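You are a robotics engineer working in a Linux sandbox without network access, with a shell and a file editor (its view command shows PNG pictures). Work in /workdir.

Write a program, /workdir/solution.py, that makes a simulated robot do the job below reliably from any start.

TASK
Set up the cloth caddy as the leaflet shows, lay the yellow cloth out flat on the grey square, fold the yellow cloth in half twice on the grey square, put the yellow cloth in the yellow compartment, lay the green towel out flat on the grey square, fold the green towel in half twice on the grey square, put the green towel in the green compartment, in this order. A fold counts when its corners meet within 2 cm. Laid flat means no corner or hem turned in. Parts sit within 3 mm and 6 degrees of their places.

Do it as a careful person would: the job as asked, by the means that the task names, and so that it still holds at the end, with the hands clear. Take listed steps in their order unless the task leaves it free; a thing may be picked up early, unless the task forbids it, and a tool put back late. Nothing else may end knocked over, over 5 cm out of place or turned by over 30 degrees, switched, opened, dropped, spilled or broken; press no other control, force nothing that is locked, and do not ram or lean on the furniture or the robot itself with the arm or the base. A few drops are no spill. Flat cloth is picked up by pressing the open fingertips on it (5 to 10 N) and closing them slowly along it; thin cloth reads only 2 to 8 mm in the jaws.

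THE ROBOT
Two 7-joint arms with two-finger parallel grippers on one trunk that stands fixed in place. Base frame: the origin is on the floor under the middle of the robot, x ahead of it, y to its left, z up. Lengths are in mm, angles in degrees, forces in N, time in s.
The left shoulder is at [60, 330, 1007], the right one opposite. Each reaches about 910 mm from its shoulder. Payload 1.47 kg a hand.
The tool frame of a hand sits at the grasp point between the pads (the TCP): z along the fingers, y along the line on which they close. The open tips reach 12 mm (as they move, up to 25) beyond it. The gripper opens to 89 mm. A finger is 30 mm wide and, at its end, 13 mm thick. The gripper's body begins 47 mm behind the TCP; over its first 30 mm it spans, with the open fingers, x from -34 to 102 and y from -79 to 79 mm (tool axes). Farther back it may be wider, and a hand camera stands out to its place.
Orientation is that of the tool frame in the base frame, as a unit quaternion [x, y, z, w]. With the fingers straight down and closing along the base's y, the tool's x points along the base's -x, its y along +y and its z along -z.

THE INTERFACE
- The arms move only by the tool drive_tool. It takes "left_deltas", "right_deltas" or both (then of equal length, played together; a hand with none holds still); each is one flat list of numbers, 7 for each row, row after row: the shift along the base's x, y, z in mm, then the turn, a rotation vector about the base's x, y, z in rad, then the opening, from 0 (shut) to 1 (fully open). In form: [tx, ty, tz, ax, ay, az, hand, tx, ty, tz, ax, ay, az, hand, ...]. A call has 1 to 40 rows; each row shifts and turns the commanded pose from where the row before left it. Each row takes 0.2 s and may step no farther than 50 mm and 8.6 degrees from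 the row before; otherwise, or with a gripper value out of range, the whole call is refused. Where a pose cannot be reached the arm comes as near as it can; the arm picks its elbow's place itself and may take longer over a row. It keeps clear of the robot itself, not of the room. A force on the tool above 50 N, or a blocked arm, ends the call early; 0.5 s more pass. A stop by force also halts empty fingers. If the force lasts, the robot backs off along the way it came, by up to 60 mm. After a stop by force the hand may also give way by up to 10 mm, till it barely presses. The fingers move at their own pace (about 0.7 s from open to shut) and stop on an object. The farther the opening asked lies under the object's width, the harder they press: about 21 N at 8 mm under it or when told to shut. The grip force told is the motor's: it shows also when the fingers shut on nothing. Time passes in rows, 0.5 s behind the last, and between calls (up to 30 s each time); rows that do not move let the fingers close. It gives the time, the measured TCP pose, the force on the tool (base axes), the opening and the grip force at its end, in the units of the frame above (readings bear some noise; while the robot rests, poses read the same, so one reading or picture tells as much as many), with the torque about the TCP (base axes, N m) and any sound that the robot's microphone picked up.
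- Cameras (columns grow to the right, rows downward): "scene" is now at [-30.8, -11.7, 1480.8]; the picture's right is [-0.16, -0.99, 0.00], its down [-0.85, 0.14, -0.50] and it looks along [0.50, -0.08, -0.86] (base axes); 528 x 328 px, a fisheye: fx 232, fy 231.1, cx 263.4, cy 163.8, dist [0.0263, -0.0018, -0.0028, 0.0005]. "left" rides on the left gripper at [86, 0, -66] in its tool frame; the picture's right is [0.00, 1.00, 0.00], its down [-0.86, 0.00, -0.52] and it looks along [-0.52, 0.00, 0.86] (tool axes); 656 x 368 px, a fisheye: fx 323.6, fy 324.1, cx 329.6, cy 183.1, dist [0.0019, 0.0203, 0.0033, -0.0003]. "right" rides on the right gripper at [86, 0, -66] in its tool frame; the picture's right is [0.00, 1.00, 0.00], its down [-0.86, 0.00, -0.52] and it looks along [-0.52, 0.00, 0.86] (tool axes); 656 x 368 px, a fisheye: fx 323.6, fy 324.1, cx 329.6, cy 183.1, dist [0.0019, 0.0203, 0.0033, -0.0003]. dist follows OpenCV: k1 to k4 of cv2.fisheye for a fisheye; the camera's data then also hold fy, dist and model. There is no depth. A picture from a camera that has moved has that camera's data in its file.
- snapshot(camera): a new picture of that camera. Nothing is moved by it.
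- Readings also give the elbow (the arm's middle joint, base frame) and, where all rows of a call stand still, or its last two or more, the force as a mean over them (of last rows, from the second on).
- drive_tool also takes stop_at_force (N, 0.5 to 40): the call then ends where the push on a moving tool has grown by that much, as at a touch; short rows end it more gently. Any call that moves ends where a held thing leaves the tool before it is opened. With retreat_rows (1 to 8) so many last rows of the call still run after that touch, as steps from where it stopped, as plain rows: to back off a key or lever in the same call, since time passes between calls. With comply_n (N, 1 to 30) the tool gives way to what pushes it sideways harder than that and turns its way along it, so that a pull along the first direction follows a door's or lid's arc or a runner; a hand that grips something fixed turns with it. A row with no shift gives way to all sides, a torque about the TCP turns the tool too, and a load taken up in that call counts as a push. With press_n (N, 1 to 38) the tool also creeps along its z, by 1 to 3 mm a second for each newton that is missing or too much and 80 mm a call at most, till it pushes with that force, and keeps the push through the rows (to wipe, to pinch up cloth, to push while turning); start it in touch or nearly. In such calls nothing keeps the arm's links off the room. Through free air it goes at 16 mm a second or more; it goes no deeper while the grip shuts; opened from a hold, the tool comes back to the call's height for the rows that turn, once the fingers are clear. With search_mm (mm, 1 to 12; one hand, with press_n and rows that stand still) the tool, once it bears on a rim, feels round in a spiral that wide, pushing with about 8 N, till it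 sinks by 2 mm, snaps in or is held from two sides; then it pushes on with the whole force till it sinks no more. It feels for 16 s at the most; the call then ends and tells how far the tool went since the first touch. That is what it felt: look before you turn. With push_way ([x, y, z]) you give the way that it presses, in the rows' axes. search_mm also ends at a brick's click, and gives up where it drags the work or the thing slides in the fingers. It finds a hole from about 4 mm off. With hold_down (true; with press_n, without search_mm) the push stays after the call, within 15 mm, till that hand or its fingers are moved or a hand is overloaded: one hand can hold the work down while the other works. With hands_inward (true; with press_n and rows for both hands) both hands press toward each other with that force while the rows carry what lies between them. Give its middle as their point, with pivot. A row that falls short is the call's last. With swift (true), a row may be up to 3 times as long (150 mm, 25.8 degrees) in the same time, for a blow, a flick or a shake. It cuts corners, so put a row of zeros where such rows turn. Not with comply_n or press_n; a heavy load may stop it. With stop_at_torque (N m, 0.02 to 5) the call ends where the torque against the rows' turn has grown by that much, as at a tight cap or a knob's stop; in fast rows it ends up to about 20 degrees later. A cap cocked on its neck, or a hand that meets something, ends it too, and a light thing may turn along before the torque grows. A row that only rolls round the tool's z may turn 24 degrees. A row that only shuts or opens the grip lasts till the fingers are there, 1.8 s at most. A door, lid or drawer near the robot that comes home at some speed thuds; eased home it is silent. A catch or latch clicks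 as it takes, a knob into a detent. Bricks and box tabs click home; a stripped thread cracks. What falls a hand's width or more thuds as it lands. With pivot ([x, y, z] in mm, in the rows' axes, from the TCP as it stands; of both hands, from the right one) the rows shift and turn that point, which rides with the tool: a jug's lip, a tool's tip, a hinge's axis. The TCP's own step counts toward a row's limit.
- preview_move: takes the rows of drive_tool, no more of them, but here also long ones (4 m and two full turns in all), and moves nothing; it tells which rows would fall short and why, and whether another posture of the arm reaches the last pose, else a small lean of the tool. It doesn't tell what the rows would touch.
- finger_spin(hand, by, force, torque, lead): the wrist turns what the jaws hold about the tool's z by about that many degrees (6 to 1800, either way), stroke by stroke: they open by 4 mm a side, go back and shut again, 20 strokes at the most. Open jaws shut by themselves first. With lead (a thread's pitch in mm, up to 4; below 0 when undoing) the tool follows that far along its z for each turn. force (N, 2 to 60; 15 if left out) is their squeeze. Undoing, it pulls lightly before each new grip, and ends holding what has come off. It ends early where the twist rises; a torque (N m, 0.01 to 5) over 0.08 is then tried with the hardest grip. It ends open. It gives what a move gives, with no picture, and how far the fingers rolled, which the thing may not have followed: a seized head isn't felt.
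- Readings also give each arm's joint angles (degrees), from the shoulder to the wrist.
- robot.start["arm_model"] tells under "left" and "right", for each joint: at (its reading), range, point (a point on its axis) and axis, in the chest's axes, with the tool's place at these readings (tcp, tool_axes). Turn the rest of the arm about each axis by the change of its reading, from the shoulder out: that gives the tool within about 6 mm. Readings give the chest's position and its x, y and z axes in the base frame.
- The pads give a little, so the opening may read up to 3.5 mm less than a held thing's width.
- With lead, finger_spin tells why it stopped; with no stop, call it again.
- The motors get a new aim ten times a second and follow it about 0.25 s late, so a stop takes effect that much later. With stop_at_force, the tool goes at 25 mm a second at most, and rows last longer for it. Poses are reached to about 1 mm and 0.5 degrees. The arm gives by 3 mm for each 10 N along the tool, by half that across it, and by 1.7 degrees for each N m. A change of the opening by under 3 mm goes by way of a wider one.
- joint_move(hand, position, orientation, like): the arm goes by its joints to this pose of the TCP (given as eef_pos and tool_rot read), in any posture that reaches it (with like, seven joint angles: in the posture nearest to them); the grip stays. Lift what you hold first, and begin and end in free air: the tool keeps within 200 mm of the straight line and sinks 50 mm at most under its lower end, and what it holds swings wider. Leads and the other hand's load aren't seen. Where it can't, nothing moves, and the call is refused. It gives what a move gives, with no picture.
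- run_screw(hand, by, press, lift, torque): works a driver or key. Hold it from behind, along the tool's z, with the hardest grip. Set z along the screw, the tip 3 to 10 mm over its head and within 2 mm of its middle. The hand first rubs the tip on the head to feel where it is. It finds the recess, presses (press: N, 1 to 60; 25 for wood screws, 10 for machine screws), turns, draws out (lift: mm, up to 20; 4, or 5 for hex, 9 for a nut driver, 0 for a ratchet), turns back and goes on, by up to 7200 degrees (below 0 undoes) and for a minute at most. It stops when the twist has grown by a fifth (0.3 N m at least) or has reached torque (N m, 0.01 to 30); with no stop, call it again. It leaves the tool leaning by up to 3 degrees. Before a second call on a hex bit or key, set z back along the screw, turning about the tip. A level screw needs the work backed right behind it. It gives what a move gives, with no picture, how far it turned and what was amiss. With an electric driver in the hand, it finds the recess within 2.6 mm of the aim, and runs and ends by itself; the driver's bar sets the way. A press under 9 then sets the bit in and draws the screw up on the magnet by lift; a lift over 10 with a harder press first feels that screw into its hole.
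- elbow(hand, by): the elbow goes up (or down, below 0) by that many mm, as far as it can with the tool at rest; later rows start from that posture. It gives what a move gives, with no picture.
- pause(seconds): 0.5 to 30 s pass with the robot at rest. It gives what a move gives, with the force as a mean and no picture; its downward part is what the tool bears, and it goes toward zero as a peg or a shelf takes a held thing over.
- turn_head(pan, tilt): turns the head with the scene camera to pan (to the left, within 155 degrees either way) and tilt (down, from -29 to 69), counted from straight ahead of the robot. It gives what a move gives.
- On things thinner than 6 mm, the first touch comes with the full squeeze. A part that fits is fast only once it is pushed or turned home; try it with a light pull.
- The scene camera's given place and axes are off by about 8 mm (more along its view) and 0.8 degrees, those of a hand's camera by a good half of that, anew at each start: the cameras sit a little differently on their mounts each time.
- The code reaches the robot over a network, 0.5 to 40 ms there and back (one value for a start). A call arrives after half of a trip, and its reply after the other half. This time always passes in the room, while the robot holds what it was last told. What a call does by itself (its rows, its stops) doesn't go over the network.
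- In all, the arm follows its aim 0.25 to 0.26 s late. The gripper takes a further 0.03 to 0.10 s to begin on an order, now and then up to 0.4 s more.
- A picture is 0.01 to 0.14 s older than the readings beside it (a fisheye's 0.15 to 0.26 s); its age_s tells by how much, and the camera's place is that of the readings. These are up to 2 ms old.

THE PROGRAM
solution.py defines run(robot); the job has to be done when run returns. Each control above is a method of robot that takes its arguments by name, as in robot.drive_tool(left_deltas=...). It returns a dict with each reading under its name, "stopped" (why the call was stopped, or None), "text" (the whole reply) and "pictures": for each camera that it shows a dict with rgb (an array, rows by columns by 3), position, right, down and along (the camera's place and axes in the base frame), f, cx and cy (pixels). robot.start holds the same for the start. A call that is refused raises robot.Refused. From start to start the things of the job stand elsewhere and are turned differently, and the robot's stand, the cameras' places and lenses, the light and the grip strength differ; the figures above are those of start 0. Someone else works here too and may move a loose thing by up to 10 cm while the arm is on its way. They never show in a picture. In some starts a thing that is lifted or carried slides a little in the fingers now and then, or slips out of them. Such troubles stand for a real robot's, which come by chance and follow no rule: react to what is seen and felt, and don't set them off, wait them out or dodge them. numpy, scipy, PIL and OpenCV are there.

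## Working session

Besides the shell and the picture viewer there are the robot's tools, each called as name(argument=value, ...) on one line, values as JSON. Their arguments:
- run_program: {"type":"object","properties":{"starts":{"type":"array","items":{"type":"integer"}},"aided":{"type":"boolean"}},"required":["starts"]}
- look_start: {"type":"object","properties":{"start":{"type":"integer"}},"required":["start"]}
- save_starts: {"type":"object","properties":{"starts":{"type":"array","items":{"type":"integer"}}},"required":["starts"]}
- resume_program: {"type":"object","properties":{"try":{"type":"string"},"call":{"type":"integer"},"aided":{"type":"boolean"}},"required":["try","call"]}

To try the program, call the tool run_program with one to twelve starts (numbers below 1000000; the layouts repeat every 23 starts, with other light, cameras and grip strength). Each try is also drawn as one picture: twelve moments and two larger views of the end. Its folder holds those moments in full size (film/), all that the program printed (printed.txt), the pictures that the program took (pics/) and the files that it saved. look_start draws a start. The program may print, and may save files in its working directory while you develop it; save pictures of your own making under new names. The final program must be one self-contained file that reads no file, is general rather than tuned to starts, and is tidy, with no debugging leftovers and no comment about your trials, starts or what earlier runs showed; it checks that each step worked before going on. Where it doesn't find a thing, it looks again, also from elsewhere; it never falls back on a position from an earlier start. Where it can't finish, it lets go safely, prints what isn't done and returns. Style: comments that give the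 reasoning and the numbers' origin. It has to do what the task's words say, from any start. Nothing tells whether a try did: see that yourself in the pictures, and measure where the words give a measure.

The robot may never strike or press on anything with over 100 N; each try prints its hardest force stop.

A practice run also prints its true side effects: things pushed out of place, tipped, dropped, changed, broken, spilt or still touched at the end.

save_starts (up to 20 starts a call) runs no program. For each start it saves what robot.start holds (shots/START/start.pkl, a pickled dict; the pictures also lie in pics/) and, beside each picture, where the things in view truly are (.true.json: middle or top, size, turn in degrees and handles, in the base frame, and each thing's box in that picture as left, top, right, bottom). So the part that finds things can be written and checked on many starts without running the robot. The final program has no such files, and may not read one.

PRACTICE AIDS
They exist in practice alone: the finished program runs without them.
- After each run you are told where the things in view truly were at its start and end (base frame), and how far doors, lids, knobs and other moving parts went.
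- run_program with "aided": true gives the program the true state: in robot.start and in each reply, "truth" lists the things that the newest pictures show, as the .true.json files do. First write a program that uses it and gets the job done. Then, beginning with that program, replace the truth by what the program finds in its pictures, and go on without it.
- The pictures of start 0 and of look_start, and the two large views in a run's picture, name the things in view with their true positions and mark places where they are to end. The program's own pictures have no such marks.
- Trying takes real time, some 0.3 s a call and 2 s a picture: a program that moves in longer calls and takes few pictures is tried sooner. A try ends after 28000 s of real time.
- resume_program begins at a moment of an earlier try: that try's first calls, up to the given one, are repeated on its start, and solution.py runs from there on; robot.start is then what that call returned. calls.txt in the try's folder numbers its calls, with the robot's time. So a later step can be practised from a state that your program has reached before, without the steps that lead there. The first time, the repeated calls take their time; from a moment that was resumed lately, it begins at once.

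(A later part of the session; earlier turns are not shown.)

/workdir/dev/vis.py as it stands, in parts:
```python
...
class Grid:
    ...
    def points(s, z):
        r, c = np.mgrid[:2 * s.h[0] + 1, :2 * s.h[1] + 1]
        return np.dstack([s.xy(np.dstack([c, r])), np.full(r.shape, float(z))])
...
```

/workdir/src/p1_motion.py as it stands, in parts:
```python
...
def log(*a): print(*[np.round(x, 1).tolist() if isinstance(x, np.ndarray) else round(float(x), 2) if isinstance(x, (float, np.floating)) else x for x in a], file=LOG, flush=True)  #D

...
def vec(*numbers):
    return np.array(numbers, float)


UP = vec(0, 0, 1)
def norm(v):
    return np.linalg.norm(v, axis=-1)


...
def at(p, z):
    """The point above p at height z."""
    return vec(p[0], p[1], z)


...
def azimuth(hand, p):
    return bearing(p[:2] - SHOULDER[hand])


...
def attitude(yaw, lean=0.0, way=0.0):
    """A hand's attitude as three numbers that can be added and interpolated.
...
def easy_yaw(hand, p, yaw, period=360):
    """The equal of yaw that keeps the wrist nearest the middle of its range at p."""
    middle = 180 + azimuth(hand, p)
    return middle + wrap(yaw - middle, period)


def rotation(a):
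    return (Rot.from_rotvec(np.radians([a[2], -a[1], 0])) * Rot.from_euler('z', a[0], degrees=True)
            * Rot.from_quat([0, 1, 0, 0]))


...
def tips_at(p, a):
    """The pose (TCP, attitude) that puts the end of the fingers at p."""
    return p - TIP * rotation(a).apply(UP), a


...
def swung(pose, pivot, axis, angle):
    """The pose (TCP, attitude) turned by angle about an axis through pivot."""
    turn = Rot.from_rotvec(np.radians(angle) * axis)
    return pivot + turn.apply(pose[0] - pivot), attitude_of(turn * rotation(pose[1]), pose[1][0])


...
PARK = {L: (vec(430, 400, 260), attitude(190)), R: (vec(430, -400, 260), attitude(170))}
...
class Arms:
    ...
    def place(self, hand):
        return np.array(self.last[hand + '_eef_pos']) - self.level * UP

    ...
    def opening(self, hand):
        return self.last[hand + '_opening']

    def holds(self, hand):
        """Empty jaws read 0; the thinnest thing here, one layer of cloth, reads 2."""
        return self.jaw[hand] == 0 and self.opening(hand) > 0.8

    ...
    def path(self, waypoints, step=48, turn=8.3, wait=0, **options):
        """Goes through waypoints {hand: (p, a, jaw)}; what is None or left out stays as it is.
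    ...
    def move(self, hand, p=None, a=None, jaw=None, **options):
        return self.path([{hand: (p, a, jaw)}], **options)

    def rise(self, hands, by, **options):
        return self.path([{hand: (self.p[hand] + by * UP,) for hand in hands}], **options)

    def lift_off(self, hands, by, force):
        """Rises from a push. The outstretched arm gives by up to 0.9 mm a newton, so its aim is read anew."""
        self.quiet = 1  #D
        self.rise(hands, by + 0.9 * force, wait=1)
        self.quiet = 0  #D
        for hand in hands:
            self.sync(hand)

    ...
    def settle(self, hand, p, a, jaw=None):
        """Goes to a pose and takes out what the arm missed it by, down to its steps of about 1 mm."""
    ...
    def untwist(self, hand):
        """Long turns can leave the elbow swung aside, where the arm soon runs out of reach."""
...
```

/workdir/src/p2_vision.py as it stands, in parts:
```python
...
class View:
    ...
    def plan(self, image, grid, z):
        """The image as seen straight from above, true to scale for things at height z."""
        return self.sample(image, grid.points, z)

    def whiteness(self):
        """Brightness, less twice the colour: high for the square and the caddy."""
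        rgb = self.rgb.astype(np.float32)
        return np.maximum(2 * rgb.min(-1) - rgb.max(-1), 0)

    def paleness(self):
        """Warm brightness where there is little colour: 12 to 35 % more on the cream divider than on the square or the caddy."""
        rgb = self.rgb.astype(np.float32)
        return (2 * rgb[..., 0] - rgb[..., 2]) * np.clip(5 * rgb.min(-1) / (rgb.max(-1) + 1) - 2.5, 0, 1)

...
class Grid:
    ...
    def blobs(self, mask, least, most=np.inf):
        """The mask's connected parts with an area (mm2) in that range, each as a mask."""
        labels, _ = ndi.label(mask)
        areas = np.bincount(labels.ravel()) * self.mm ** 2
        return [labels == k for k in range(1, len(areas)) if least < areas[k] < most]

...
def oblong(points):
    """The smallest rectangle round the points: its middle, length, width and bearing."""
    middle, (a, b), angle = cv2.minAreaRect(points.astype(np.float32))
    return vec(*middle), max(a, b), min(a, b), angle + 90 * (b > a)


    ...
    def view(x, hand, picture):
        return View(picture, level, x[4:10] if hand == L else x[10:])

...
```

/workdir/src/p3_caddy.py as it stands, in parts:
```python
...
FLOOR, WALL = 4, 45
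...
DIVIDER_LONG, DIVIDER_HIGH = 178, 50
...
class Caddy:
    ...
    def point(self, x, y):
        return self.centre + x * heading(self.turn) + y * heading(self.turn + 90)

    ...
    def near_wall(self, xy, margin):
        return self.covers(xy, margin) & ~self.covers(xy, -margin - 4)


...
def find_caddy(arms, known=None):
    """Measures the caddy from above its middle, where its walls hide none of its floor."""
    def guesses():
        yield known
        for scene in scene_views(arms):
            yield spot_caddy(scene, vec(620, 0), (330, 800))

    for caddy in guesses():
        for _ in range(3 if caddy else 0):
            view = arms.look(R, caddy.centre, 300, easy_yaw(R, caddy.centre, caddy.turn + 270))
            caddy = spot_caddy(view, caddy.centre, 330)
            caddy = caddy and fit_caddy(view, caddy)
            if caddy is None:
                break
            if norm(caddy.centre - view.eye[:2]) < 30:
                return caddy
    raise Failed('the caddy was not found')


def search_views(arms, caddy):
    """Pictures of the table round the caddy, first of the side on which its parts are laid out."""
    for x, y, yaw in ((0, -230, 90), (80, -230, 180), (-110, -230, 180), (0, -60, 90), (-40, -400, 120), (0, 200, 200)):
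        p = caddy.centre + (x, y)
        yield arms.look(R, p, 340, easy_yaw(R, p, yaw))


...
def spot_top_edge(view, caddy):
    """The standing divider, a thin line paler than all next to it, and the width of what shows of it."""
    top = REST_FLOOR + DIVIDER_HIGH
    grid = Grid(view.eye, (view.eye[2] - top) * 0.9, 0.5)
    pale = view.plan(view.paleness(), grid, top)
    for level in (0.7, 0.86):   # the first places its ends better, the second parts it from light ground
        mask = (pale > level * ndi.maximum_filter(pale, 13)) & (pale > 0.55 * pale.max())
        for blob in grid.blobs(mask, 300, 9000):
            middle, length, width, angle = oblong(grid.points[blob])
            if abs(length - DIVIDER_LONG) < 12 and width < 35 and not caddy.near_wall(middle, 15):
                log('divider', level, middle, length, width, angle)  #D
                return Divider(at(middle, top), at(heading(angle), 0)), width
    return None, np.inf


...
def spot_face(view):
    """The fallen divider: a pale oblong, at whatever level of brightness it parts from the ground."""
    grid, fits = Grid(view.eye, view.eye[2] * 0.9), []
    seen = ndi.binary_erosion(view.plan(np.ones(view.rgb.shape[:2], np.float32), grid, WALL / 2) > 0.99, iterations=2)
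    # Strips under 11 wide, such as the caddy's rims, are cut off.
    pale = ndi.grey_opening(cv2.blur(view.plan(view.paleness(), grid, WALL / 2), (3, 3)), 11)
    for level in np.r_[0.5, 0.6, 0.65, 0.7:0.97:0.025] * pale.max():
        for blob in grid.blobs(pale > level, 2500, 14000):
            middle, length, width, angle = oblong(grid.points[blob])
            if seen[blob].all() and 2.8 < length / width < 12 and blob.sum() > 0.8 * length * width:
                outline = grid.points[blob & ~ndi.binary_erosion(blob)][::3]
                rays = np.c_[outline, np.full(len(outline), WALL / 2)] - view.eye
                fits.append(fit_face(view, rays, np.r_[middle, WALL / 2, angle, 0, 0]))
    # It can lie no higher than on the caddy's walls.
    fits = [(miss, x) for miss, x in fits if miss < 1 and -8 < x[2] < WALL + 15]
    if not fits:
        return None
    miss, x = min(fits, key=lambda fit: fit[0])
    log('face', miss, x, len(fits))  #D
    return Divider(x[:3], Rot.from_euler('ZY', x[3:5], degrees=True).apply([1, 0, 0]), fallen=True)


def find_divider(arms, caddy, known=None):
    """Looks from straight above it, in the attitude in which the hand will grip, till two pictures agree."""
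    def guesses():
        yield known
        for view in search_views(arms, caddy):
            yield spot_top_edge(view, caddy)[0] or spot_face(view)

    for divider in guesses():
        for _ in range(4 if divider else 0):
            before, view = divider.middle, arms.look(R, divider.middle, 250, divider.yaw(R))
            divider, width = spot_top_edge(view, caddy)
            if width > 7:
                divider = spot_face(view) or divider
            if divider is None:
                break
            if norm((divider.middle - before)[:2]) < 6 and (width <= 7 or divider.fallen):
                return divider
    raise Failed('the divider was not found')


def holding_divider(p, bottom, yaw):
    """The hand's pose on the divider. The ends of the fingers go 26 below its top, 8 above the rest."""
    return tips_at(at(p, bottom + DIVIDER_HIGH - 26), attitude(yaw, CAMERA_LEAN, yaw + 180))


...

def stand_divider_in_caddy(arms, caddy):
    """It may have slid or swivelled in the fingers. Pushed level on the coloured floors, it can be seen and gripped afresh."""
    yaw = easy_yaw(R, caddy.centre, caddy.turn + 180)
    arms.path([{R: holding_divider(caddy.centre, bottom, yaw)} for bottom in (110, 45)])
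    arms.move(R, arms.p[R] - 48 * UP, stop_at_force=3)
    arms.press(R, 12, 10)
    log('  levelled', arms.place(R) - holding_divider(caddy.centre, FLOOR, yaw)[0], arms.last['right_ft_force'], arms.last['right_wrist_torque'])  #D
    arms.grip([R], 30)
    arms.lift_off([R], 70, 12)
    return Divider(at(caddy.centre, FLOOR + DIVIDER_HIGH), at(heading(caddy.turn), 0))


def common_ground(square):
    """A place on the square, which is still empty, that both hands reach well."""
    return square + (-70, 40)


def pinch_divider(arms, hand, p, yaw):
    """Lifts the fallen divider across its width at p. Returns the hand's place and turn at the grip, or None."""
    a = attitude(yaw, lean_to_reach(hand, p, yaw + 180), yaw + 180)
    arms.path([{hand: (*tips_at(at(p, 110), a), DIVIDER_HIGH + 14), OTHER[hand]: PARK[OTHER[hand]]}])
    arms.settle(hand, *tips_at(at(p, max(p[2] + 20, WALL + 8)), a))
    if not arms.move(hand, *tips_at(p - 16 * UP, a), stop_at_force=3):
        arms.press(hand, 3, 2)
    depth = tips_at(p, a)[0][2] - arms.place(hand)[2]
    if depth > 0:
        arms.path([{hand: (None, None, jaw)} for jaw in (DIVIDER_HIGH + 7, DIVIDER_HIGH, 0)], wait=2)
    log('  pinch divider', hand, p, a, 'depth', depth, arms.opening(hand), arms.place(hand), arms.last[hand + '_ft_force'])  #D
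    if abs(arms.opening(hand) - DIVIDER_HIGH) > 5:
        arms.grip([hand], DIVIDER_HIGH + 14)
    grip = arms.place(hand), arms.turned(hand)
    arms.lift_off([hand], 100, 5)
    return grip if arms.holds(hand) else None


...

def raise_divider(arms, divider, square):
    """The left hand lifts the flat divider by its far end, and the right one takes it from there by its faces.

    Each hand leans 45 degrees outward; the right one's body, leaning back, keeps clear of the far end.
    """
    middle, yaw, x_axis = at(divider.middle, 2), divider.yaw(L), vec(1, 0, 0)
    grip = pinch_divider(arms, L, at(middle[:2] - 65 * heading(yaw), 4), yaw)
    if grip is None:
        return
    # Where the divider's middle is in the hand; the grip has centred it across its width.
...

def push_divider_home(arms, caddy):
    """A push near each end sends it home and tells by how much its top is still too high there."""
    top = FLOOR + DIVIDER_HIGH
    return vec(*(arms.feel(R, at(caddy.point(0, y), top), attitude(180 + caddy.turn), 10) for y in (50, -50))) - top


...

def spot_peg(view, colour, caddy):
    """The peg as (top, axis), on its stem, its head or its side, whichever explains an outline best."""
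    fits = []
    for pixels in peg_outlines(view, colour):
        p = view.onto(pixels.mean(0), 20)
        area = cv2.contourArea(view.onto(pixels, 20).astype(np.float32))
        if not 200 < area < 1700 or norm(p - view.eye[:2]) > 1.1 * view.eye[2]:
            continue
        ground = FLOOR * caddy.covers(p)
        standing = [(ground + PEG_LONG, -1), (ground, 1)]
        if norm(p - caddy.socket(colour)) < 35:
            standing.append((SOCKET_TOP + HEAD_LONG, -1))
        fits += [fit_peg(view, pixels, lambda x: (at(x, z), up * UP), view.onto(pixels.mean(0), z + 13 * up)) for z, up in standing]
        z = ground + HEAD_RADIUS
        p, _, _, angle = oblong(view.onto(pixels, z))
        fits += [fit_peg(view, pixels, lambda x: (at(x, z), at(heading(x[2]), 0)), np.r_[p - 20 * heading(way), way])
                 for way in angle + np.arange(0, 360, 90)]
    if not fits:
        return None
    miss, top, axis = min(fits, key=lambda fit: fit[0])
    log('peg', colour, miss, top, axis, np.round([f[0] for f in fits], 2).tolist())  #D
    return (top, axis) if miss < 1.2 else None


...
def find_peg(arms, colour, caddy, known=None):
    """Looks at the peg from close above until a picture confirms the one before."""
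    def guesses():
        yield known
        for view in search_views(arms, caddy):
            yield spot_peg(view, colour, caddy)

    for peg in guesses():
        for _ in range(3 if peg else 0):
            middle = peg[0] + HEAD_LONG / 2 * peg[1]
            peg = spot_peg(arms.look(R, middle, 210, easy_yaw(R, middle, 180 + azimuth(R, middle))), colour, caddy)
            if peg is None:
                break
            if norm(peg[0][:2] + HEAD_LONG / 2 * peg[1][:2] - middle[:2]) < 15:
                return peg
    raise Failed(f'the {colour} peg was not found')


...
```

```bash
cd /workdir/src; cat p5_fold.py; cat m_drop.py
```

```text
    # -- folding

    def neat(self, shape, layers):
        """Whether it is folded to so many layers with its corners together, and lies as it was laid.

        Corners that are 20 apart either show as a seam or make the outline 10 too large, as one
        half grows by what the other loses.
        """
        _, length, width, turn = oblong(shape.outline)
        excess = vec(length - CLOTH * 2 / layers, width - CLOTH / 2) - 2 * self.thick
        # The top layer's hem may show, but at the loose corners only within the 2 cm allowed.
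        loose = shape.quad[(shape.quad - shape.centre) @ heading(SLANT + 45 * (layers == 4)) > 40]
        at_corner = norm(shape.seams[:, None] - loose).min(1, initial=np.inf) < 50
        seams = (shape.depths > np.where(at_corner, 19, 42)).sum()
        log('  neat', layers, excess, shape.cover * CLOTH ** 2 / (length * width), seams)  #D
        return (np.all((excess > -16) & (excess < 10)) and shape.cover * CLOTH ** 2 > 0.9 * length * width
                and seams < 30 and abs(wrap(turn - SLANT - 90, 360 / layers)) < 25)

    def fold_once(self, shape):
        """Both hands lift the cloth by the ends of the crease and lay it down as it hangs, hem on hem.

        It is laid at a slant, so that the right hand reaches both ends of the strip.
        """
        arms, quad, half = self.arms, shape.quad, CLOTH / 2
        along = unit(quad[0] + quad[3] - quad[1] - quad[2])
        places = {hand: shape.edge(quad.mean(0), SIDE[hand] * along) - 18 * SIDE[hand] * along for hand in BOTH}
        a = attitude(bearing(along))
        arms.path([{hand: self.hover(places[hand], a, self.jaw) for hand in BOTH}], wait=1)
        if not (self.unmoved(shape) and self.pinch({hand: (places[hand], a) for hand in BOTH}, self.jaw)):
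            return False

        def both(middle, z, width, turn=0, lean=0):
            return {hand: (at(middle + SIDE[hand] * heading(90 + turn) * width / 2, z), attitude(90 + turn, lean, turn))
                    for hand in BOTH}

        middle, width = (places[L] + places[R]) / 2, norm(places[L] - places[R])
        if not arms.path([both(middle, half + 48, width - 3)], step=30):
            return False
        width = self.pulled_taut(both(middle, half + 48, width + 20)) - 4
        # A little nearer than the square's middle, for reach, and to the left, to keep the hand off the caddy.
        self.place = self.square + (-17, 14)
        # Should it have to be opened again, then not by the crease.
        self.shunned, self.doubled = -4 * heading(SLANT), True

        def before_end(by, z):
            return both(self.place + (by + 12 - CLOTH / 4) * heading(SLANT), z, width, SLANT, 35)

        if not (arms.path([before_end(half + 72, half + 42)], step=35, wait=3) and arms.holds(L) and arms.holds(R)):
            return False
        log('  hang', arms.opening(L), arms.opening(R))  #D
        # Swiftly, so that both hems trail and land together, and neither turns under.
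        swing = ((half + 52, half + 22), (half - 15, half - 28), (70, 65), (35, 45), (12, 39), (0, 38))
        if not arms.path([before_end(*point) for point in swing], step=140, turn=20, swift=True, wait=1):
            return False
        # Drawn back half open, the upper fingers stroke the gathered ridge down flat.
        arms.grip(BOTH, 27)
        return arms.path([before_end(-38, 42), before_end(-52, 110)], step=20)

    def scoop(self, shape, edge, way, step, jaw, push, least):
        """The right hand takes all layers by the edge that faces the bearing way; they read more than least.

        The inner finger holds them down while the outer one, on the table, pushes the edge up against it.
        """
        arms, inward = self.arms, at(-heading(way), 0)
        yaw, hinge = easy_yaw(R, edge, way + 90, 180), np.cross(inward, UP)

        def pose(width, up):
            # Tilted by the step so that both fingers bear; their middles are 13 farther apart than their pads.
            inner = at(edge, step + up) + (jaw - 4) * inward
            level = tips_at(inner - width / 2 * inward, attitude(yaw))
            return {R: (*swung(level, inner, hinge, np.degrees(step / (max(width, 26) + 13))), width)}

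        def sunk():
            return arms.p[R][2] - pose(jaw, 0)[R][0][2]

        arms.path([{**pose(jaw, 80), L: PARK[L]}], wait=1)
        if not self.unmoved(shape):
            return False
        arms.path([pose(jaw, step + 12)])
        arms.path([pose(jaw, -12)], stop_at_force=3)
        for _ in range(4):
            # The torque tells how the push is shared: -1 if all is on the outer finger, +1 on the inner one.
            arms.press(R, push, 3)
            force = np.array(arms.last['right_ft_force'])
            torque = 1000 * np.array(arms.last['right_wrist_torque']) + np.cross(TIP * UP, force)
            share = torque @ hinge / max(force[2], 3) / (jaw / 2 + 6)
            log('   bears', step, 'off', share)  #D
            if abs(share) < 0.5:
                break
            lower = sunk()
            step += 1.3 * np.clip(share, -1, 1)
            arms.path([pose(jaw, lower + 1)], press_n=push, push_way=[0, 0, -1])
        closing = [pose(width, sunk()) for width in np.linspace(jaw, 4 * self.thick, 7 + 2 * (push > 20))[1:]]
        arms.path(closing + [{R: (None, None, 0)}], wait=1, press_n=push, push_way=[0, 0, -1])
        o = arms.opening(R); self.shot('scoop')  #D
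        arms.lift_off([R], 6, push)
        log('  scoop', jaw, 'open', o, arms.opening(R))  #D
        # Less means that the lower layers were missed, and much more that the edge has rolled into a wad.
        if least < arms.opening(R) < 5 * self.thick:
            return True
        arms.path([pose(width, 5) for width in (26, 36, jaw)] + [pose(jaw, 60)])
        return False

    def shot(self, tag, hand=R):  #D
        cv2.imwrite(f'peek{self.arms.shots:03d}{tag}.png', self.arms.view(hand).rgb[..., ::-1])  #D

    def fold_again(self, shape, step, jaw, push):
        """Carries the strip's far end over to its near end, on an arc about the crease."""
        arms, lean = self.arms, 45
        (start, back), (goal, way) = shape.side(SLANT - 90), shape.side(SLANT + 90)
        if not self.scoop(shape, start, back, step, jaw, push, 1.12 * self.thick):
            return False
        # Aimed two thicknesses beyond, which the outer layer loses on its way round the inner one.
        first = start - (jaw - 4) * heading(back)
        last = goal - (jaw - 4 - 2 * self.thick) * heading(way) + 2 * heading(SLANT)
        yaw, (cos, sin) = easy_yaw(R, start, back + 90, 180), heading(lean)
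        low = 4 + 2 * self.thick + 14 * sin

        def pose(angle):
            part, up = (1 - heading(angle)[0]) / 2, 0.38 * norm(last - first) * heading(angle)[1]
            a = attitude(yaw + part * wrap(way - back - 180), lean * min(1, angle / 135), way + 180)
            return {R: tips_at(at(first + part * (last - first), low + up), a)}

        self.place = goal - CLOTH / 4 * heading(way)
        if not (arms.path([pose(angle) for angle in range(15, 181, 15)], step=20, wait=2) and arms.holds(R)):
            return False
        log('  over', arms.opening(R)); self.shot('over')  #D
        # Only the upper finger opens, and strokes the end down flat as the hand draws back.
        out, p, held = at(heading(way), 0), arms.p[R], arms.opening(R)
        widths = np.linspace(held, 12 + 3.5 * self.thick + held / 3, 4)[1:]
        arms.path([{R: (p + (width - held) / 2 * (sin * UP - cos * out), None, width)} for width in widths], wait=3)
        self.shot('open')  #D
        p = arms.p[R]
        arms.path([{R: (p + 50 * out + 8 * UP,)}, {R: (p + 70 * out + 30 * UP,)}, {R: (p + 90 * out + 80 * UP, None, 70)}], step=12)
        return True

    def smooth(self, shape):
        """A top layer that has stayed short of the pack's loose end is drawn out. A light touch leaves the others."""
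        arms, (edge, way) = self.arms, shape.side(SLANT + 90)
        short = (edge - shape.seams) @ heading(way)
        hem = (shape.depths > 18) & (short < 45)
        if hem.sum() < 20:
            return False
        short = np.median(short[hem])
        p = shape.edge(shape.seams[hem].mean(0), heading(way)) - (short + 22) * heading(way)
        a = attitude(easy_yaw(R, p, way + 90, 180))
        log('  smooth', hem.sum(), short, p)  #D
        arms.path([{R: self.hover(p, a, 0), L: PARK[L]}, {R: tips_at(at(p, 4 * self.thick + 12), a)}])
        arms.move(R, *tips_at(at(p, 0), a), step=3, stop_at_force=2)
        arms.press(R, 3, 3)
        arms.move(R, arms.p[R] + (short - 4) * at(heading(way), 0), step=4, press_n=3, push_way=[0, 0, -1])
        arms.lift_off([R], 60, 3)
        return True

    # -- carrying the folded pack

    def take_pack(self, shape, step, jaw, push):
        """Lifts the pack by its first crease, till it hangs. Returns the length that hangs, or None.

        Hung this way round, the second crease keeps the layers from sliding on one another.
        """
        arms, (edge, way) = self.arms, shape.side(SLANT - 180)
        if not self.scoop(shape, edge, way, step, jaw, push, 2.85 * self.thick):
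            return None
        length, a = CLOTH / 2 - 12 - jaw / 2, attitude(way + 270, 12, way + 180)
        peel = ((20, 55), (60, length + 30), (60, length + 80))
        lifted = arms.path([{R: tips_at(at(edge - (jaw - 4 + by) * heading(way), z), a)} for by, z in peel], step=20)
        return length if lifted and arms.holds(R) else None

    def draw_in(self, length):
        """Draws the hanging pack over the wall into its compartment: never pushed, it can't buckle."""
        arms, centre, way = self.arms, self.caddy.compartment(self.colour), self.caddy.turn + 90

        def pose(by, z):
            return {R: tips_at(at(centre + by * heading(way), z), attitude(way + 90, 12, way))}

        over = [pose(150, length + 25), pose(INNER - 0.35 * length, WALL + 0.6 * length)]
        down = [pose(INNER - 0.8 * length, WALL + 0.1 * length), pose(CLOTH / 4 - length, FLOOR + 3 * self.thick + 8)]
        if not (arms.path([pose(150, length + 80)], step=30, wait=2) and arms.holds(R)):
            return False
        self.shot('hang'); self.shot('hangscene', 'scene')  #D
        if not (arms.path(over, step=20) and arms.path(down, step=5, stop_at_force=6)):
            return False
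        log('  laid', arms.opening(R)); self.shot('laid')  #D
        # Squeezed layers swell to more than twice their reading, and must not stay wedged between the fingers.
        arms.path([{R: (None, None, width)} for width in (26, 38, 46)], wait=2)
        arms.rise([R], 90, step=15)
        return True

    def stowed(self):
        """Seen from above, all of the cloth has to be within the rim, with no fold across its middle."""
        centre = self.caddy.compartment(self.colour)
        view, grid = self.arms.look(R, centre, 280), Grid(centre, 140)
        cv2.imwrite(f'peek{self.arms.shots:03d}stowed.png', view.rgb[..., ::-1])  #D
        off = np.abs((grid.points - centre) @ np.c_[heading(self.caddy.turn), heading(self.caddy.turn + 90)]).max(-1)
        blobs = grid.blobs(view.plan(view.colourness(self.colour), grid, WALL) > 0.5, 5000)
        reach = max((off[blob].max() for blob in blobs if off[blob].min() < 20), default=np.inf)
        seams = (brightness_steps(view, grid, FLOOR + 3 * self.thick)[off < 32] > SEAM).sum()
        log('  stowed', reach, seams)  #D
        return reach < INNER - 3 and seams < 30

    def stow(self, shape, *scoop):
        self.caddy = find_caddy(self.arms, self.caddy)
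        length = self.take_pack(shape, *scoop)
        if length is None:
            return False
        if self.draw_in(length) and self.stowed():
            return True
        if self.arms.last["time"] > self.cap - 150: raise Failed("capped in stow")  #D
        self.fetch_back()
        return False

    def fetch_back(self):
        """Takes what did not land well out of the compartment again, and lays it on the square."""
        arms = self.arms
        arms.rise([R], 60)
        if not arms.holds(R):
            self.caddy = find_caddy(arms, self.caddy)
            p = self.caddy.compartment(self.colour)
            self.pinch({R: (p, attitude(180 + self.caddy.turn))}, self.jaw, WALL)
        if arms.holds(R):
            arms.move(R, at(arms.p[R], 330), attitude(180, 20, azimuth(R, arms.p[R])), step=25)
            self.gripped = {}
            self.trail(R)
        self.let_go([R])

    def peek(self, shape, tag):  #D
        arms = self.arms; w = 285; a = attitude(w, 18, w); c = shape.outline[np.argmax(shape.outline @ heading(95))]  #D
        arms.path([{L: (at(c - 85 * heading(w), 180) - rotation(a).apply(CAMERA), a, FULL_OPENING), R: PARK[R]}, {L: (at(c - 85 * heading(w), 100) - rotation(a).apply(CAMERA), a)}], wait=3)  #D
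        self.shot(tag, L); arms.rise([L], 100)  #D

    # -- the whole way

    def put_away(self):
        """Each look decides the next step: on if the last one worked, again if it left the cloth as it was, else anew."""
        layers, shape, misses = 1, None, 0
        for _ in range(24):
            if self.arms.last["time"] > self.cap + 30: break  #D
            if layers == 1:
                worked = self.fold_once(self.lay_flat(shape))
            else:
                # A scoop that missed has pushed the lowest layer back, so the next one reaches farther in.
                step, jaw, push = SCOOP[self.colour][layers]
                worked = (self.fold_again if layers == 2 else self.stow)(shape, step, jaw + (0, 6, -3, 10)[misses], push)
            log('STEP', self.colour, layers, worked, self.arms.last['time'])  #D
            if worked and layers == 4:
                return
            if worked:
                layers, misses = 2 * layers, 0
            else:
                self.put_down()
                misses += 1
            self.tag = {1: '', 2: 'fold1', 4: 'fold2'}[layers]  #D
            shape = self.look(layers)
            for _ in range(2):
                if layers == 4 and worked and not self.neat(shape, 4) and self.smooth(shape):
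                    self.tag = 'smooth'  #D
                    shape = self.look(4)
            if layers == 4 and worked: self.peek(shape, 'corner')  #D
            # A corner's very tip may lie over the edge; a pack, once folded there, may be taken from anywhere.
            placed = self.on_square(shape, 10) or layers == 4 and not worked
            if layers == 1 or not (self.neat(shape, layers) and placed and misses < layers):
                if layers == 4:
                    # A pack falls open when it is lifted by the top one of its four loose corners.
                    self.shunned = -4 * heading(SLANT + 45)
                layers, misses = 1, 0
        raise Failed(f'the {self.colour} cloth could not be folded and put away')


# ---------------------------------------------------------------- the job

def let_go_safely(arms, square):
    """Lowers whatever a hand still holds onto the square, till it touches, and opens the hand."""
    for hand in BOTH:
        if square is not None and arms.holds(hand):
            p = square + (-60, 70 * SIDE[hand])
            arms.path([{OTHER[hand]: (None, None, FULL_OPENING)}, {OTHER[hand]: PARK[OTHER[hand]]}])
            arms.path([{hand: (at(arms.p[hand], max(arms.p[hand][2], 150)),)}, {hand: (at(p, 150),)}], step=25)
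            arms.move(hand, at(p, 32), stop_at_force=3)
            arms.grip([hand], 60)
    arms.rise(BOTH, 80)


def run(robot):
    arms, square = Arms(robot), None
    to_do = ['the divider', 'the yellow peg', 'the green peg', 'the yellow cloth', 'the green towel']
    try:
        square = survey(arms)
        # The leaflet's order: the divider, then each peg into the socket at the compartment of its colour.
        caddy = set_divider(arms, find_caddy(arms), square)
        to_do.pop(0)
        log('DIVIDER done', arms.last['time'])  #D
        for colour in END:
            caddy = set_peg(arms, colour, caddy, square)
            to_do.pop(0)
            log('PEG done', colour, arms.last['time'])  #D
        for colour in END:
            cloth = Cloth(arms, colour, square, caddy)
            cloth.cap = 1150; log('VARIANT')  #D
            cloth.put_away()
            caddy = cloth.caddy
            to_do.pop(0)
    except (Failed, robot.Refused) as trouble:
        print(f'Stopped: {trouble}. Not done: {", ".join(to_do)}.')
        log('FAILED', trouble)  #D
        let_go_safely(arms, square)
    arms.path([{hand: (*PARK[hand], FULL_OPENING) for hand in BOTH}])
    log('END', arms.last['time']); arms.view('scene'); log([(n, t.get('centre'), t.get('tilt'), t.get('yaw')) for n, t in arms.truth.items() if 'peg' in n or n in ('divider', 'cloth caddy')])  #D
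    if not to_do:
        print('The caddy is set up, and both cloths lie folded in their compartments.')


def run(robot):
    arms = Arms(robot)
    rows = arms.rows
    def capped(*a, **k):
        if arms.last['time'] > 370: raise Failed('capped')
        return rows(*a, **k)
    arms.rows = capped
    rng = np.random.default_rng(int(abs(robot.start['pictures']['scene']['rgb'].astype(int).sum())))
    def truth(tag, caddy):
        log('TRUTH', tag, arms.last['time'], [(n, t.get('centre'), t.get('tilt'), t.get('yaw')) for n, t in arms.truth.items() if 'peg' in n or n in ('divider', 'cloth caddy')])
    try:
        square = survey(arms)
        caddy = find_caddy(arms)
        divider = find_divider(arms, caddy); home = divider
        for trial in range(1):
            take_divider(arms, divider)
            kind = rng.choice(['rest', 'mid', 'look', 'look', 'dip', 'square', 'in'] if trial == 0 else ['look', 'dip', 'in', 'square', 'mid'])
            yaw = easy_yaw(R, caddy.centre, caddy.turn + 270)
            if kind == 'rest': arms.move(R, *holding_divider(home.middle + rng.uniform(-20, 20, 3), 90, home.yaw(R) + rng.uniform(-10, 10)), wait=2)
            if kind == 'mid': arms.move(R, *holding_divider((home.middle[:2] + caddy.centre) / 2 + rng.uniform(-20, 20, 2), 150, (home.yaw(R) + yaw) / 2), wait=2)
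            if kind == 'look': arms.move(R, *camera_over(caddy.centre + rng.uniform(-8, 8, 2), 300, yaw), wait=2)
            if kind == 'dip': arms.move(R, *holding_divider(caddy.point(rng.uniform(-14, 14), rng.uniform(-4, 4)), 60, yaw + rng.uniform(-3, 3)), wait=2)
            if kind == 'in': arms.move(R, *holding_divider(caddy.point(rng.uniform(-60, 60), rng.uniform(-50, 50)), 110, 180 + rng.uniform(-30, 30)), wait=2)
            if kind == 'square': arms.move(R, *holding_divider(square + rng.uniform(-70, 40, 2), 120, rng.uniform(160, 260)), wait=2)
            arms.path([{R: (None, None, 30)}], wait=3); arms.rise([R], 60)
            log('DROPPED', kind, arms.last['time'])
            caddy = set_divider(arms, find_caddy(arms, caddy), square); log('DIVIDER done', arms.last['time'])
            caddy = find_caddy(arms, caddy); truth('div', caddy)
            if arms.last['time'] > 240: break
            divider = Divider(at(caddy.centre, 54), at(heading(caddy.turn + 90), 0))
            arms.grip([R], 30)
        if arms.last['time'] < 250:
            colour = str(rng.choice(list(END)))
            top, axis = find_peg(arms, colour, caddy)
            lean = lean_to_reach(R, top, azimuth(R, top))
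            grip_peg(arms, at(top + 13 * axis, 21 if on_stem(axis) else 4), attitude(180 + azimuth(R, top) if on_stem(axis) else easy_yaw(R, top, bearing(axis), 180), lean, azimuth(R, top)))
            kind = rng.choice(['own', 'own', 'other', 'head', 'socket'])
            p = {'own': caddy.compartment(colour), 'other': caddy.compartment('green' if colour == 'yellow' else 'yellow'), 'head': square - (90, 120), 'socket': caddy.socket(colour)}[kind]
            arms.move(R, at(p + rng.uniform(-30, 30, 2) * (0.3 if kind == 'socket' else 1), 140), attitude(180, rng.uniform(0, 20), 0), wait=2)
            arms.path([{R: (None, None, 40)}], wait=6); arms.rise([R], 60)
            log('DROPPED peg', colour, kind, arms.last['time'])
            caddy = set_peg(arms, colour, find_caddy(arms, caddy), square); log('PEG done', arms.last['time'])
    except Failed as e:
        log('FAILED', e); print('FAILED', e)
    log('END', arms.last['time'])
```

```bash
cd /workdir; cp src/p3_caddy.py dev/p3_v34.py; cat dev/c2.py dev/c3.py; ls runs | tail -30; cat dev/lg.sh
```

```text
import sys,pickle,glob,numpy as np,cv2,os,time
os.chdir('/tmp'); sys.path.insert(0,'/workdir')
import solution
from solution import *
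out=[]
solution.log=lambda *a: out.append(a)
def snap(run,k):
    d=pickle.load(open(glob.glob(f'/workdir/runs/{run}/snap_{k:03d}_*.pkl')[0],'rb'))
    return View(d['pic'],d['level'],d['mount'])
for run in sorted(os.listdir('/workdir/runs')):
    if run[:3] not in sys.argv[1:]: continue
    lines=open(f'/workdir/runs/{run}/log.txt').read().split('\n')
    n=12; txt=run
    for l in lines:
        if l.startswith('caddy') : n+=1; c=eval(l[6:l.index(']')+1]); cad=Caddy(np.array(c[:2]),c[2])
        if l.startswith('divider'):
            n+=1; old=eval(l[8:l.index(']')+1]); rest=[float(x) for x in l[l.index(']')+1:].split()]
            v=snap(run,n); t=time.time(); f=spot_face(v); d,w=spot_top_edge(v,cad)
            txt+=f" | {'FACE' if f else ''} "+(f"{out[-1][1]} d{(d.middle[:2]-old).round(1)} L{out[-1][3]:.1f} w{w:.1f}/{rest[1]} a{wrap(bearing(d.along)-rest[2],180):.2f}" if d else 'NONE')
        if 'grip' in l: break
    print(txt,round(time.time()-t,1))
import sys,pickle,glob,numpy as np,cv2,os,time
os.chdir('/tmp'); sys.path.insert(0,'/workdir')
import solution
from solution import *
out=[]
solution.log=lambda *a: out.append(a)
ims=[]
for arg in sys.argv[1:]:
  run,ks=arg.split(':')
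  lines=open(f'/workdir/runs/{run}/log.txt').read().split('\n')
  l=[l for l in lines if l.startswith('caddy')][0]; c=eval(l[6:l.index(']')+1]); cad=Caddy(np.array(c[:2]),c[2])
  for k in ks.split(','):
    d=pickle.load(open(glob.glob(f'/workdir/runs/{run}/snap_{int(k):03d}_*.pkl')[0],'rb'))
    v=View(d['pic'],d['level'],d['mount']); im=v.rgb[...,::-1].copy(); out.clear()
    f=spot_face(v); e,w=spot_top_edge(v,cad)
    print(run,k,[[np.round(x,1).tolist() if not isinstance(x,str) else x for x in o] for o in out], d['truth'].get('divider',{}).get('centre'))
    for o in out:
        if o[0]=='face':
            x=o[2]; q=x[:3]+Rot.from_euler('ZYX',x[3:],degrees=True).apply([[a*89,b*25,0] for a,b in ((1,1),(1,-1),(-1,-1),(-1,1))])
            cv2.polylines(im,[v.project(q).round().astype(np.int32)],True,(0,0,255))
    if e: cv2.polylines(im,[v.project(np.array([e.middle+s*89*e.along for s in np.linspace(-1,1,9)])).round().astype(np.int32)],False,(255,0,0))
    cv2.putText(im,f'{run[-3:]}:{k}',(5,20),0,0.6,(0,0,255),2); ims.append(cv2.resize(im,(492,276)))
while len(ims)%3: ims.append(ims[0]*0)
cv2.imwrite('/workdir/dev/sn.png',np.vstack([np.hstack(ims[i:i+3]) for i in range(0,len(ims),3)]))
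033_start140
033_start141
033_start142
033_start143
033_start144
033_start145
033_start146
033_start147
034_start100
034_start101
034_start102
034_start103
034_start104
034_start105
034_start106
034_start107
034_start108
034_start139
034_start143
034_start144
999_start0
999_start10
999_start11
999_start2
999_start3
999_start4
999_start5
999_start6
999_start7
999_start8
#!/bin/bash
# lg.sh run starts... : cloth part of the logs, compact
r=$1; shift
for k in "$@"; do echo "== $k: $(awk '/VARIANT/{p=1} p{print}' /workdir/runs/${r}_start$k/log.txt | grep -v -e untwist -e ^caddy -e '  pinch' -e stretched -e '  low' -e bears -e '  hang' -e '^\[' -e feel -e '  over' | sed -E 's/look ([0-9]+[_a-z0-9]*) t [0-9.]+ cover ([0-9.]+).*/\1:\2/; s/STEP (yellow|green) ([0-9]) (True|False|None) ([0-9]+).*/<\2\3@\4>/; s/scoop ([0-9]+) open [0-9.]+/sc/; s/unmoved/u/; s/FLAT.*/FLAT/; s/(SHORT [0-9]+ [a-z]+).*/\1/; s/; the commanded.*//' | tr '\n' ' ' | sed 's/  */ /g')"; done
```

```bash
cd /workdir/src; python3 - <<'EOF'
import re
p2=open('p2_vision.py').read()
p2=p2.replace('''    def whiteness(self):''','''    def within(self, grid, z):
        """The places of a plan that the picture shows, short of its very border."""
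        return ndi.binary_erosion(self.plan(np.ones(self.rgb.shape[:2], np.float32), grid, z) > 0.99, iterations=2)

    def whiteness(self):''')
open('p2_vision.py','w').write(p2)
s=open('p3_caddy.py').read()
def rep(a,b):
    global s
    assert s.count(a)==1,(s.count(a),a)
    s=s.replace(a,b)
rep('''    pale = view.plan(view.paleness(), grid, top)
    for level in (0.7, 0.86):''','''    pale, seen = view.plan(view.paleness(), grid, top), view.within(grid, top)
    for level in (0.7, 0.86):''')
rep('''        for blob in grid.blobs(mask, 300, 9000):
            middle, length, width, angle = oblong(grid.points[blob])
            if abs(length - DIVIDER_LONG) < 12 and width < 35 and not caddy.near_wall(middle, 15):''','''        for blob in sorted(grid.blobs(mask, 300, 9000), key=lambda blob: norm(grid.middle(blob) - grid.centre)):
            middle, length, width, angle = oblong(grid.points[blob])
            if abs(length - DIVIDER_LONG) < 12 and width < 35 and seen[blob].all() and not caddy.near_wall(middle, 15):''')
rep('''    seen = ndi.binary_erosion(view.plan(np.ones(view.rgb.shape[:2], np.float32), grid, WALL / 2) > 0.99, iterations=2)
''','''    seen = view.within(grid, WALL / 2)
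''')
rep('''            divider, width = spot_top_edge(view, caddy)
            if width > 7:
                divider = spot_face(view) or divider
            if divider is None:
                break
            if norm((divider.middle - before)[:2]) < 6 and (width <= 7 or divider.fallen):
                return divider''','''            divider, width = spot_top_edge(view, caddy)
            # Upright and right below the camera, it shows nothing but its thickness of 4.
            if width > 7 or norm((divider.middle - before)[:2]) > 60:
                divider = spot_face(view) or divider
            if divider is None:
                break
            if norm((divider.middle - before)[:2]) < 6 and (width < 16 or divider.fallen):
                return divider''')
rep('''(-40, -400, 120), (0, 200, 200)):''','''(-40, -400, 120), (0, 200, 200), (-40, 330, 260)):''')
rep('''            if norm(caddy.centre - view.eye[:2]) < 30:
                return caddy''','''            if norm(caddy.centre - view.eye[:2]) < 30:
                if not arms.holds(R):
                    arms.untwist(R)
                return caddy''')
rep('''def stand_divider_in_caddy(arms, caddy):
    """It may have slid or swivelled in the fingers. Pushed level on the coloured floors, it can be seen and gripped afresh."""
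    yaw = easy_yaw(R, caddy.centre, caddy.turn + 180)
    arms.path([{R: holding_divider(caddy.centre, bottom, yaw)} for bottom in (110, 45)])''','''def stand_divider_in_caddy(arms, caddy, off=0):
    """Stands the divider, held by off from its middle, along the coloured floors and pushes it level.

    It may have slid or swivelled in the fingers; there it can be seen and gripped afresh.
    """
    yaw = easy_yaw(R, caddy.centre, caddy.turn + 180)
    arms.path([{R: holding_divider(caddy.point(off, 0), bottom, yaw)} for bottom in (110, 45)])''')
rep('''holding_divider(caddy.centre, FLOOR, yaw)[0], arms.last['right_ft_force'], arms.last['right_wrist_torque'])  #D
    arms.grip([R], 30)''','''holding_divider(caddy.point(off, 0), FLOOR, yaw)[0], arms.last['right_ft_force'], arms.last['right_wrist_torque'])  #D
    arms.grip([R], 30)''')
a=s.index('def raise_divider'); b=s.index('def push_divider_home')
s=s[:a]+'''def raise_divider(arms, divider, caddy, square):
    """The left hand lifts the flat divider by its middle, and the right one takes its near end by the faces.

    Each hand leans 45 degrees outward; the right one's body, leaning back, keeps clear of the far end.
    Returns where the divider should now be.
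    """
    grip = pinch_divider(arms, L, at(divider.middle, 4), divider.yaw(L))
    if grip is None:
        return divider
    # Where the divider's middle is in the hand; the grip has centred it across its width.
    offset = grip[1].inv().apply(at(divider.middle, 2) - grip[0]) * (1, 0, 1)
    meeting, a, off = at(common_ground(square), 110), attitude(180, 45, -90), -60

    def right(above):
        upright = holding_divider(meeting + (off, 0, 0), meeting[2] - DIVIDER_HIGH / 2 + above, 180)
        return swung(upright, meeting, vec(1, 0, 0), 45)

    arms.settle(L, meeting - rotation(a).apply(offset), a)
    arms.path([{R: (*right(130), 30)}])
    if arms.holds(L) and arms.settle(R, *right(45)) and arms.move(R, *right(0), stop_at_force=5):
        arms.grip([R], 0)
    log('  handover', offset, arms.opening(L), arms.opening(R), arms.last['left_ft_force'], arms.last['right_ft_force'], arms.place(R) - right(0)[0])  #D
    cv2.imwrite(f'peek{arms.shots:03d}hand.png', arms.view('scene').rgb[..., ::-1])  #D
    if not arms.holds(R):
        # It goes back on the table for another try.
        arms.path([{R: right(130)}, {R: PARK[R]}])
        arms.path([{L: tips_at(at(meeting, z), attitude(180))} for z in (110, 20)])
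        arms.move(L, arms.p[L] - 25 * UP, stop_at_force=3)
    arms.grip([L], DIVIDER_HIGH + 20)
    arms.path([{L: (arms.p[L] - 80 * rotation(arms.a[L]).apply(UP),)}, {L: PARK[L]}])
    return stand_divider_in_caddy(arms, caddy, off) if arms.holds(R) else divider


'''+s[b:]
rep('''            raise_divider(arms, divider, square)
''','''            divider = raise_divider(arms, divider, caddy, square)
''')
rep('''    return square + (-70, 40)''','''    return square + (-30, 40)''')
rep('''    arms.lift_off([hand], 100, 5)
    return grip if arms.holds(hand) else None''','''    arms.lift_off([hand], 10, 5)
    arms.rise([hand], 90, step=20)
    return grip if arms.holds(hand) else None''')
rep('''def spot_peg(view, colour, caddy):
    """The peg as (top, axis), on its stem, its head or its side, whichever explains an outline best."""''','''def spot_peg(view, colour, caddy, worst):
    """The peg as (top, axis), on its stem, its head or its side: what explains an outline best, and within worst."""''')
rep("if miss < 1.2 else None","if miss < worst else None")
rep("yield spot_peg(view, colour, caddy)","yield spot_peg(view, colour, caddy, 2.5)")
rep("180 + azimuth(R, middle))), colour, caddy)","180 + azimuth(R, middle))), colour, caddy, 1.2)")
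open('p3_caddy.py','w').write(s)
EOF
../dev/mk.sh p1_motion.py p2_vision.py p3_caddy.py p4_cloth.py p5_fold.py; cd /workdir; python3 dev/c2.py 033 2>&1 | cut -c1-200; grep -h -e FAILED -e DROPPED runs/034_start*/log.txt | head -40
```

```text
033_start136 |  0.7 d[0.1 0.3] L179.3 w13.9/14.73 a0.02 |  0.7 d[0. 0.] L176.8 w4.8/5.37 a-0.04 0.5
033_start137 |  0.7 d[-0.   0.3] L178.1 w7.2/8.33 a-0.00 |  0.7 d[-0.  0.] L176.9 w4.4/5.1 a0.06 0.6
033_start138 |  0.7 d[0.  0.1] L181.1 w7.9/8.16 a-0.06 |  0.7 d[ 0.2 -0.1] L177.7 w4.1/4.37 a-0.00 0.5
033_start139 |  0.7 d[-0.  0.] L177.5 w8.0/8.06 a-0.17 |  0.7 d[-0.2 -0. ] L177.0 w4.0/4.59 a0.04 0.5
033_start140 |  0.7 d[ 0.  -0.1] L177.4 w8.8/9.36 a0.04 |  0.7 d[0. 0.] L177.4 w4.1/4.37 a-0.04 0.5
033_start141 |  0.7 d[0.2 0.3] L178.8 w11.8/12.83 a-0.04 |  0.7 d[0.1 0.1] L177.0 w4.7/5.04 a0.01 0.5
033_start142 |  0.7 d[-0.   0.4] L179.0 w8.3/9.18 a0.23 |  0.7 d[-0.3  0. ] L176.5 w4.0/4.7 a-0.03 0.5
033_start143 |  0.7 d[-0.3  0.3] L184.4 w11.8/12.61 a-0.01 |  0.7 d[0.3 0. ] L176.8 w4.3/4.78 a0.07 |  0.7 d[0.2 0. ] L176.3 w4.1/4.46 a-0.01 0.5
033_start144 |  0.7 d[-0.1 -0.1] L177.2 w4.5/4.99 a-0.09 |  0.7 d[-0.1 -0. ] L177.0 w4.0/4.48 a0.03 0.6
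033_start145 |  0.7 d[0.  0.4] L177.0 w11.2/12.44 a0.10 |  0.7 d[0.  0.1] L176.5 w4.3/5.05 a0.07 0.3
033_start146 |  0.7 d[0.2 0.4] L177.1 w11.3/12.49 a-0.03 |  0.7 d[-0.   0.1] L177.5 w4.0/4.36 a-0.03 0.4
033_start147 |  0.7 d[0.1 0.2] L176.3 w5.3/6.33 a-0.02 |  0.7 d[-0.  0.] L176.0 w4.2/4.56 a0.05 0.4
DROPPED mid 86.8
FAILED the divider was not found
DROPPED square 90.2
DROPPED peg yellow socket 249.2
FAILED the yellow peg was not found
DROPPED rest 93.9
FAILED the divider was not found
DROPPED square 93.3
FAILED the divider was not found
DROPPED rest 92.5
FAILED the divider was not found
DROPPED square 90.6
DROPPED peg green head 196.4
FAILED the green peg was not found
DROPPED in 88.5
FAILED the divider was not found
DROPPED in 85.9
DROPPED peg yellow socket 261.8
FAILED capped
DROPPED in 88.3
DROPPED peg yellow own 191.2
FAILED the yellow peg was not found
DROPPED square 90.8
FAILED the divider was not found
DROPPED look 92.0
FAILED the divider was not found
DROPPED square 91.8
DROPPED peg yellow head 261.0
```

```bash
cd /workdir; for k in 100 101 102 103 104 106; do echo "== $k"; awk '/DROPPED/{p=1} p{print}' runs/034_start$k/log.txt | grep -v -e ^caddy -e feel| cut -c1-150 | head -24; done
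```

```text
== 100
DROPPED mid 86.8
face 0.51 [611.8, -537.1, 15.3, 22.0, 5.3, -11.9] 2
face 0.5 [610.3, -536.6, 7.2, 22.6, 8.0, -7.6] 2
face 0.42 [611.4, -542.4, 11.8, 20.4, 3.8, 5.9] 5
face 0.76 [612.4, -539.7, 15.0, 21.1, 3.0, 17.0] 1
  pinch divider right [612.4, -539.7, 15.0] [201.1, 0.0, 0.0] depth 15.01 49.5 [612.1, -539.7, 24.6] [-0.5, 0.1, 0.1]
  laid divider [531.8, -16.0, 24.0] 49.5
divider 0.7 [564.7, 87.7] 183.5 3.5 180.0
FAILED the divider was not found
END 165.0
== 101
DROPPED square 90.2
divider 0.86 [636.3, -43.4] 174.4 5.22 71.57
divider 0.86 [636.9, -41.2] 172.66 3.99 71.74
  grip 4.1 [-0.7, 0.1, 0.1] [-0.01, 0.02, 0.01] [-0.1, -0.3, 0.6]
  dip 0 True [0.5, -1.3, -5.6] [0.8, -0.4, 2.2] [0.16, -0.01, 0.0]
  level 0 False [0.6, -3.5, 1.2] [270.0, 0.2, 33.0] [0.5, 1.6, 1.3] [0.01, -0.06, 0.03]
  level 0.6 False [0.2, -3.9, 2.0] [270.7, -0.6, 33.6] [0.4, 3.5, 1.5] [0.06, -0.03, -0.03]
  level -0.6 False [1.1, -3.7, 1.3] [269.5, 0.6, 33.2] [1.0, 1.1, 2.3] [-0.08, 0.0, 0.0]
  level 0 False [0.5, -3.3, 1.0] [270.3, -0.5, 33.9] [0.2, 0.7, 2.9] [0.13, 0.05, 0.0]
  level 1.2 False [-1.3, -4.1, 1.5] [271.3, -0.5, 33.7] [0.6, 1.9, 3.4] [0.01, -0.01, 0.01]
  level -1.2 False [1.3, -4.3, 1.7] [268.9, 0.7, 33.9] [1.1, 1.6, 1.5] [-0.12, -0.03, 0.03]
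  levelled [1.8, -0.5, 24.6] [-2.6, 0.3, 10.4] [0.04, 0.12, -0.04]
divider 0.7 [622.1, -351.4] 175.5 4.5 180.0
  grip 4.2 [-0.3, 0.0, -0.4] [0.0, 0.02, 0.04] [-1.2, -0.6, 2.1]
  dip 0 True [-0.2, 0.6, -6.6] [-0.1, -0.5, -0.6] [-0.01, -0.02, 0.07]
  level 0 True [-0.2, 1.4, -12.1] [270.0, -0.0, 29.0] [1.1, 3.1, 1.2] [0.08, -0.09, 0.01]
  down [-0.1, 0.3, 2.9] [0.3, 1.2, 1.2] [-0.06, -0.04, 0.04]
DIVIDER done 221.6
TRUTH div 225.2 [('divider', [620.0, -351.0, 769.0], 0, 90.0), ('yellow marker peg', [627.0, -501.0, 761.0], 0, 3.0), ('green marker peg', [596.0, -65
peg yellow 0.26 [625.7, -502.7, 42.0] [-0.0, -0.0, -1.0] [0.26, 0.35, 1.14, 2.09, 1.2, 2.16]
peg yellow 0.16 [626.3, -502.4, 42.0] [-0.0, -0.0, -1.0] [0.16, 0.88, 1.51, 1.5, 1.51, 1.49]
  grip 22.4 [0.4, 0.7, 0.6] [-0.1, 1.1, -0.4]
   SOUND ['heard: thud, thud']
DROPPED peg yellow socket 249.2
== 102
DROPPED rest 93.9
divider 0.7 [724.4, -516.6] 177.1 19.71 10.58
divider 0.7 [723.8, -513.2] 177.1 12.66 10.51
divider 0.7 [723.8, -512.6] 177.1 11.56 10.56
divider 0.7 [723.5, -512.9] 176.52 11.75 10.55
divider 0.7 [723.4, -512.8] 176.61 11.51 10.56
divider 0.7 [721.8, -504.0] 177.28 13.09 10.47
divider 0.7 [723.2, -511.9] 177.01 10.18 10.51
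divider 0.7 [723.5, -512.9] 177.01 11.47 10.71
divider 0.7 [723.8, -512.8] 176.73 11.67 10.62
divider 0.7 [723.8, -512.7] 176.73 11.72 10.77
FAILED the divider was not found
END 139.5
== 103
DROPPED square 93.3
divider 0.86 [616.2, -164.7] 174.86 5.12 63.2
divider 0.7 [474.2, -83.7] 177.0 3.5 90.0
FAILED the divider was not found
END 126.7
== 104
DROPPED rest 92.5
face 0.51 [698.0, -623.9, 3.1, 22.4, 0.2, 6.3] 3
face 0.55 [697.9, -622.8, 2.9, 22.3, 1.1, -10.3] 2
  pinch divider right [697.9, -622.8, 2.9] [202.3, 0.0, 0.0] depth -9.0 64.1 [697.6, -622.4, 36.3] [-1.2, 0.2, 2.4]
  pinch divider right [730.3, -609.5, 2.2] [202.3, 5.6, 2.3] depth -10.99 63.9 [727.9, -611.3, 37.5] [0.2, -0.5, 2.7]
  pinch divider right [665.5, -636.1, 3.6] [202.3, 0.0, 0.0] depth -34.15 63.7 [666.7, -637.0, 62.1] [0.3, 1.2, 2.7]
  pinch divider right [753.4, -600.0, 1.8] [202.3, 11.1, 4.6] depth -12.86 64.0 [748.3, -602.3, 38.5] [0.3, -0.3, 2.6]
  pinch divider right [642.4, -645.5, 4.0] [202.3, 0.0, 0.0] depth -33.68 63.8 [643.0, -645.0, 62.1] [-0.8, 0.9, 2.3]
  drag divider [697.9, -622.8, 2.9] [0.4, -0.9]
face 0.45 [708.1, -649.8, 3.1, 22.9, -0.6, 3.1] 7
face 0.52 [708.4, -649.4, 3.1, 22.7, -0.2, 5.3] 7
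  pinch divider right [708.4, -649.4, 3.1] [202.7, 5.5, 2.3] depth 5.88 49.9 [706.4, -650.1, 24.4] [-0.3, 0.9, 7.3]
  laid divider [534.1, -66.7, 24.8] 49.9
divider 0.7 [571.2, 38.8] 169.0 3.0 180.0
FAILED the divider was not found
END 209.4
== 106
DROPPED in 88.5
face 0.72 [609.6, -380.9, 0.0, 170.4, -3.8, 2.8] 3
face 0.46 [609.8, -385.7, 3.9, 168.0, -1.8, -11.4] 10
  pinch divider right [609.8, -385.7, 3.9] [168.0, 0.0, -0.0] depth 3.65 50.1 [611.6, -384.0, 27.1] [-1.3, -1.5, 8.1]
   STOP 59 stopped in row 4 (right hand): the held thing left the tool; the commanded pose is now the measured one
  pinch divider right [575.6, -378.4, 5.0] [168.0, 0.0, -0.0] depth 4.53 50.8 [576.4, -379.4, 27.1] [0.8, -0.2, 4.1]
  laid divider [498.2, -15.3, 24.9] 50.2
face 0.38 [530.7, -14.9, 3.9, 0.6, 0.2, 7.7] 7
  pinch divider left [595.7, -14.2, 4.0] [180.6, 0.0, 0.0] depth 7.7 49.8 [593.8, -14.5, 23.3] [-0.6, 1.9, 6.6]
   STOP 79 stopped in row 4 (left hand): the held thing left the tool; the commanded pose is now the measured one
divider 0.7 [559.0, 90.7] 183.5 3.5 180.0
FAILED the divider was not found
END 182.3
```

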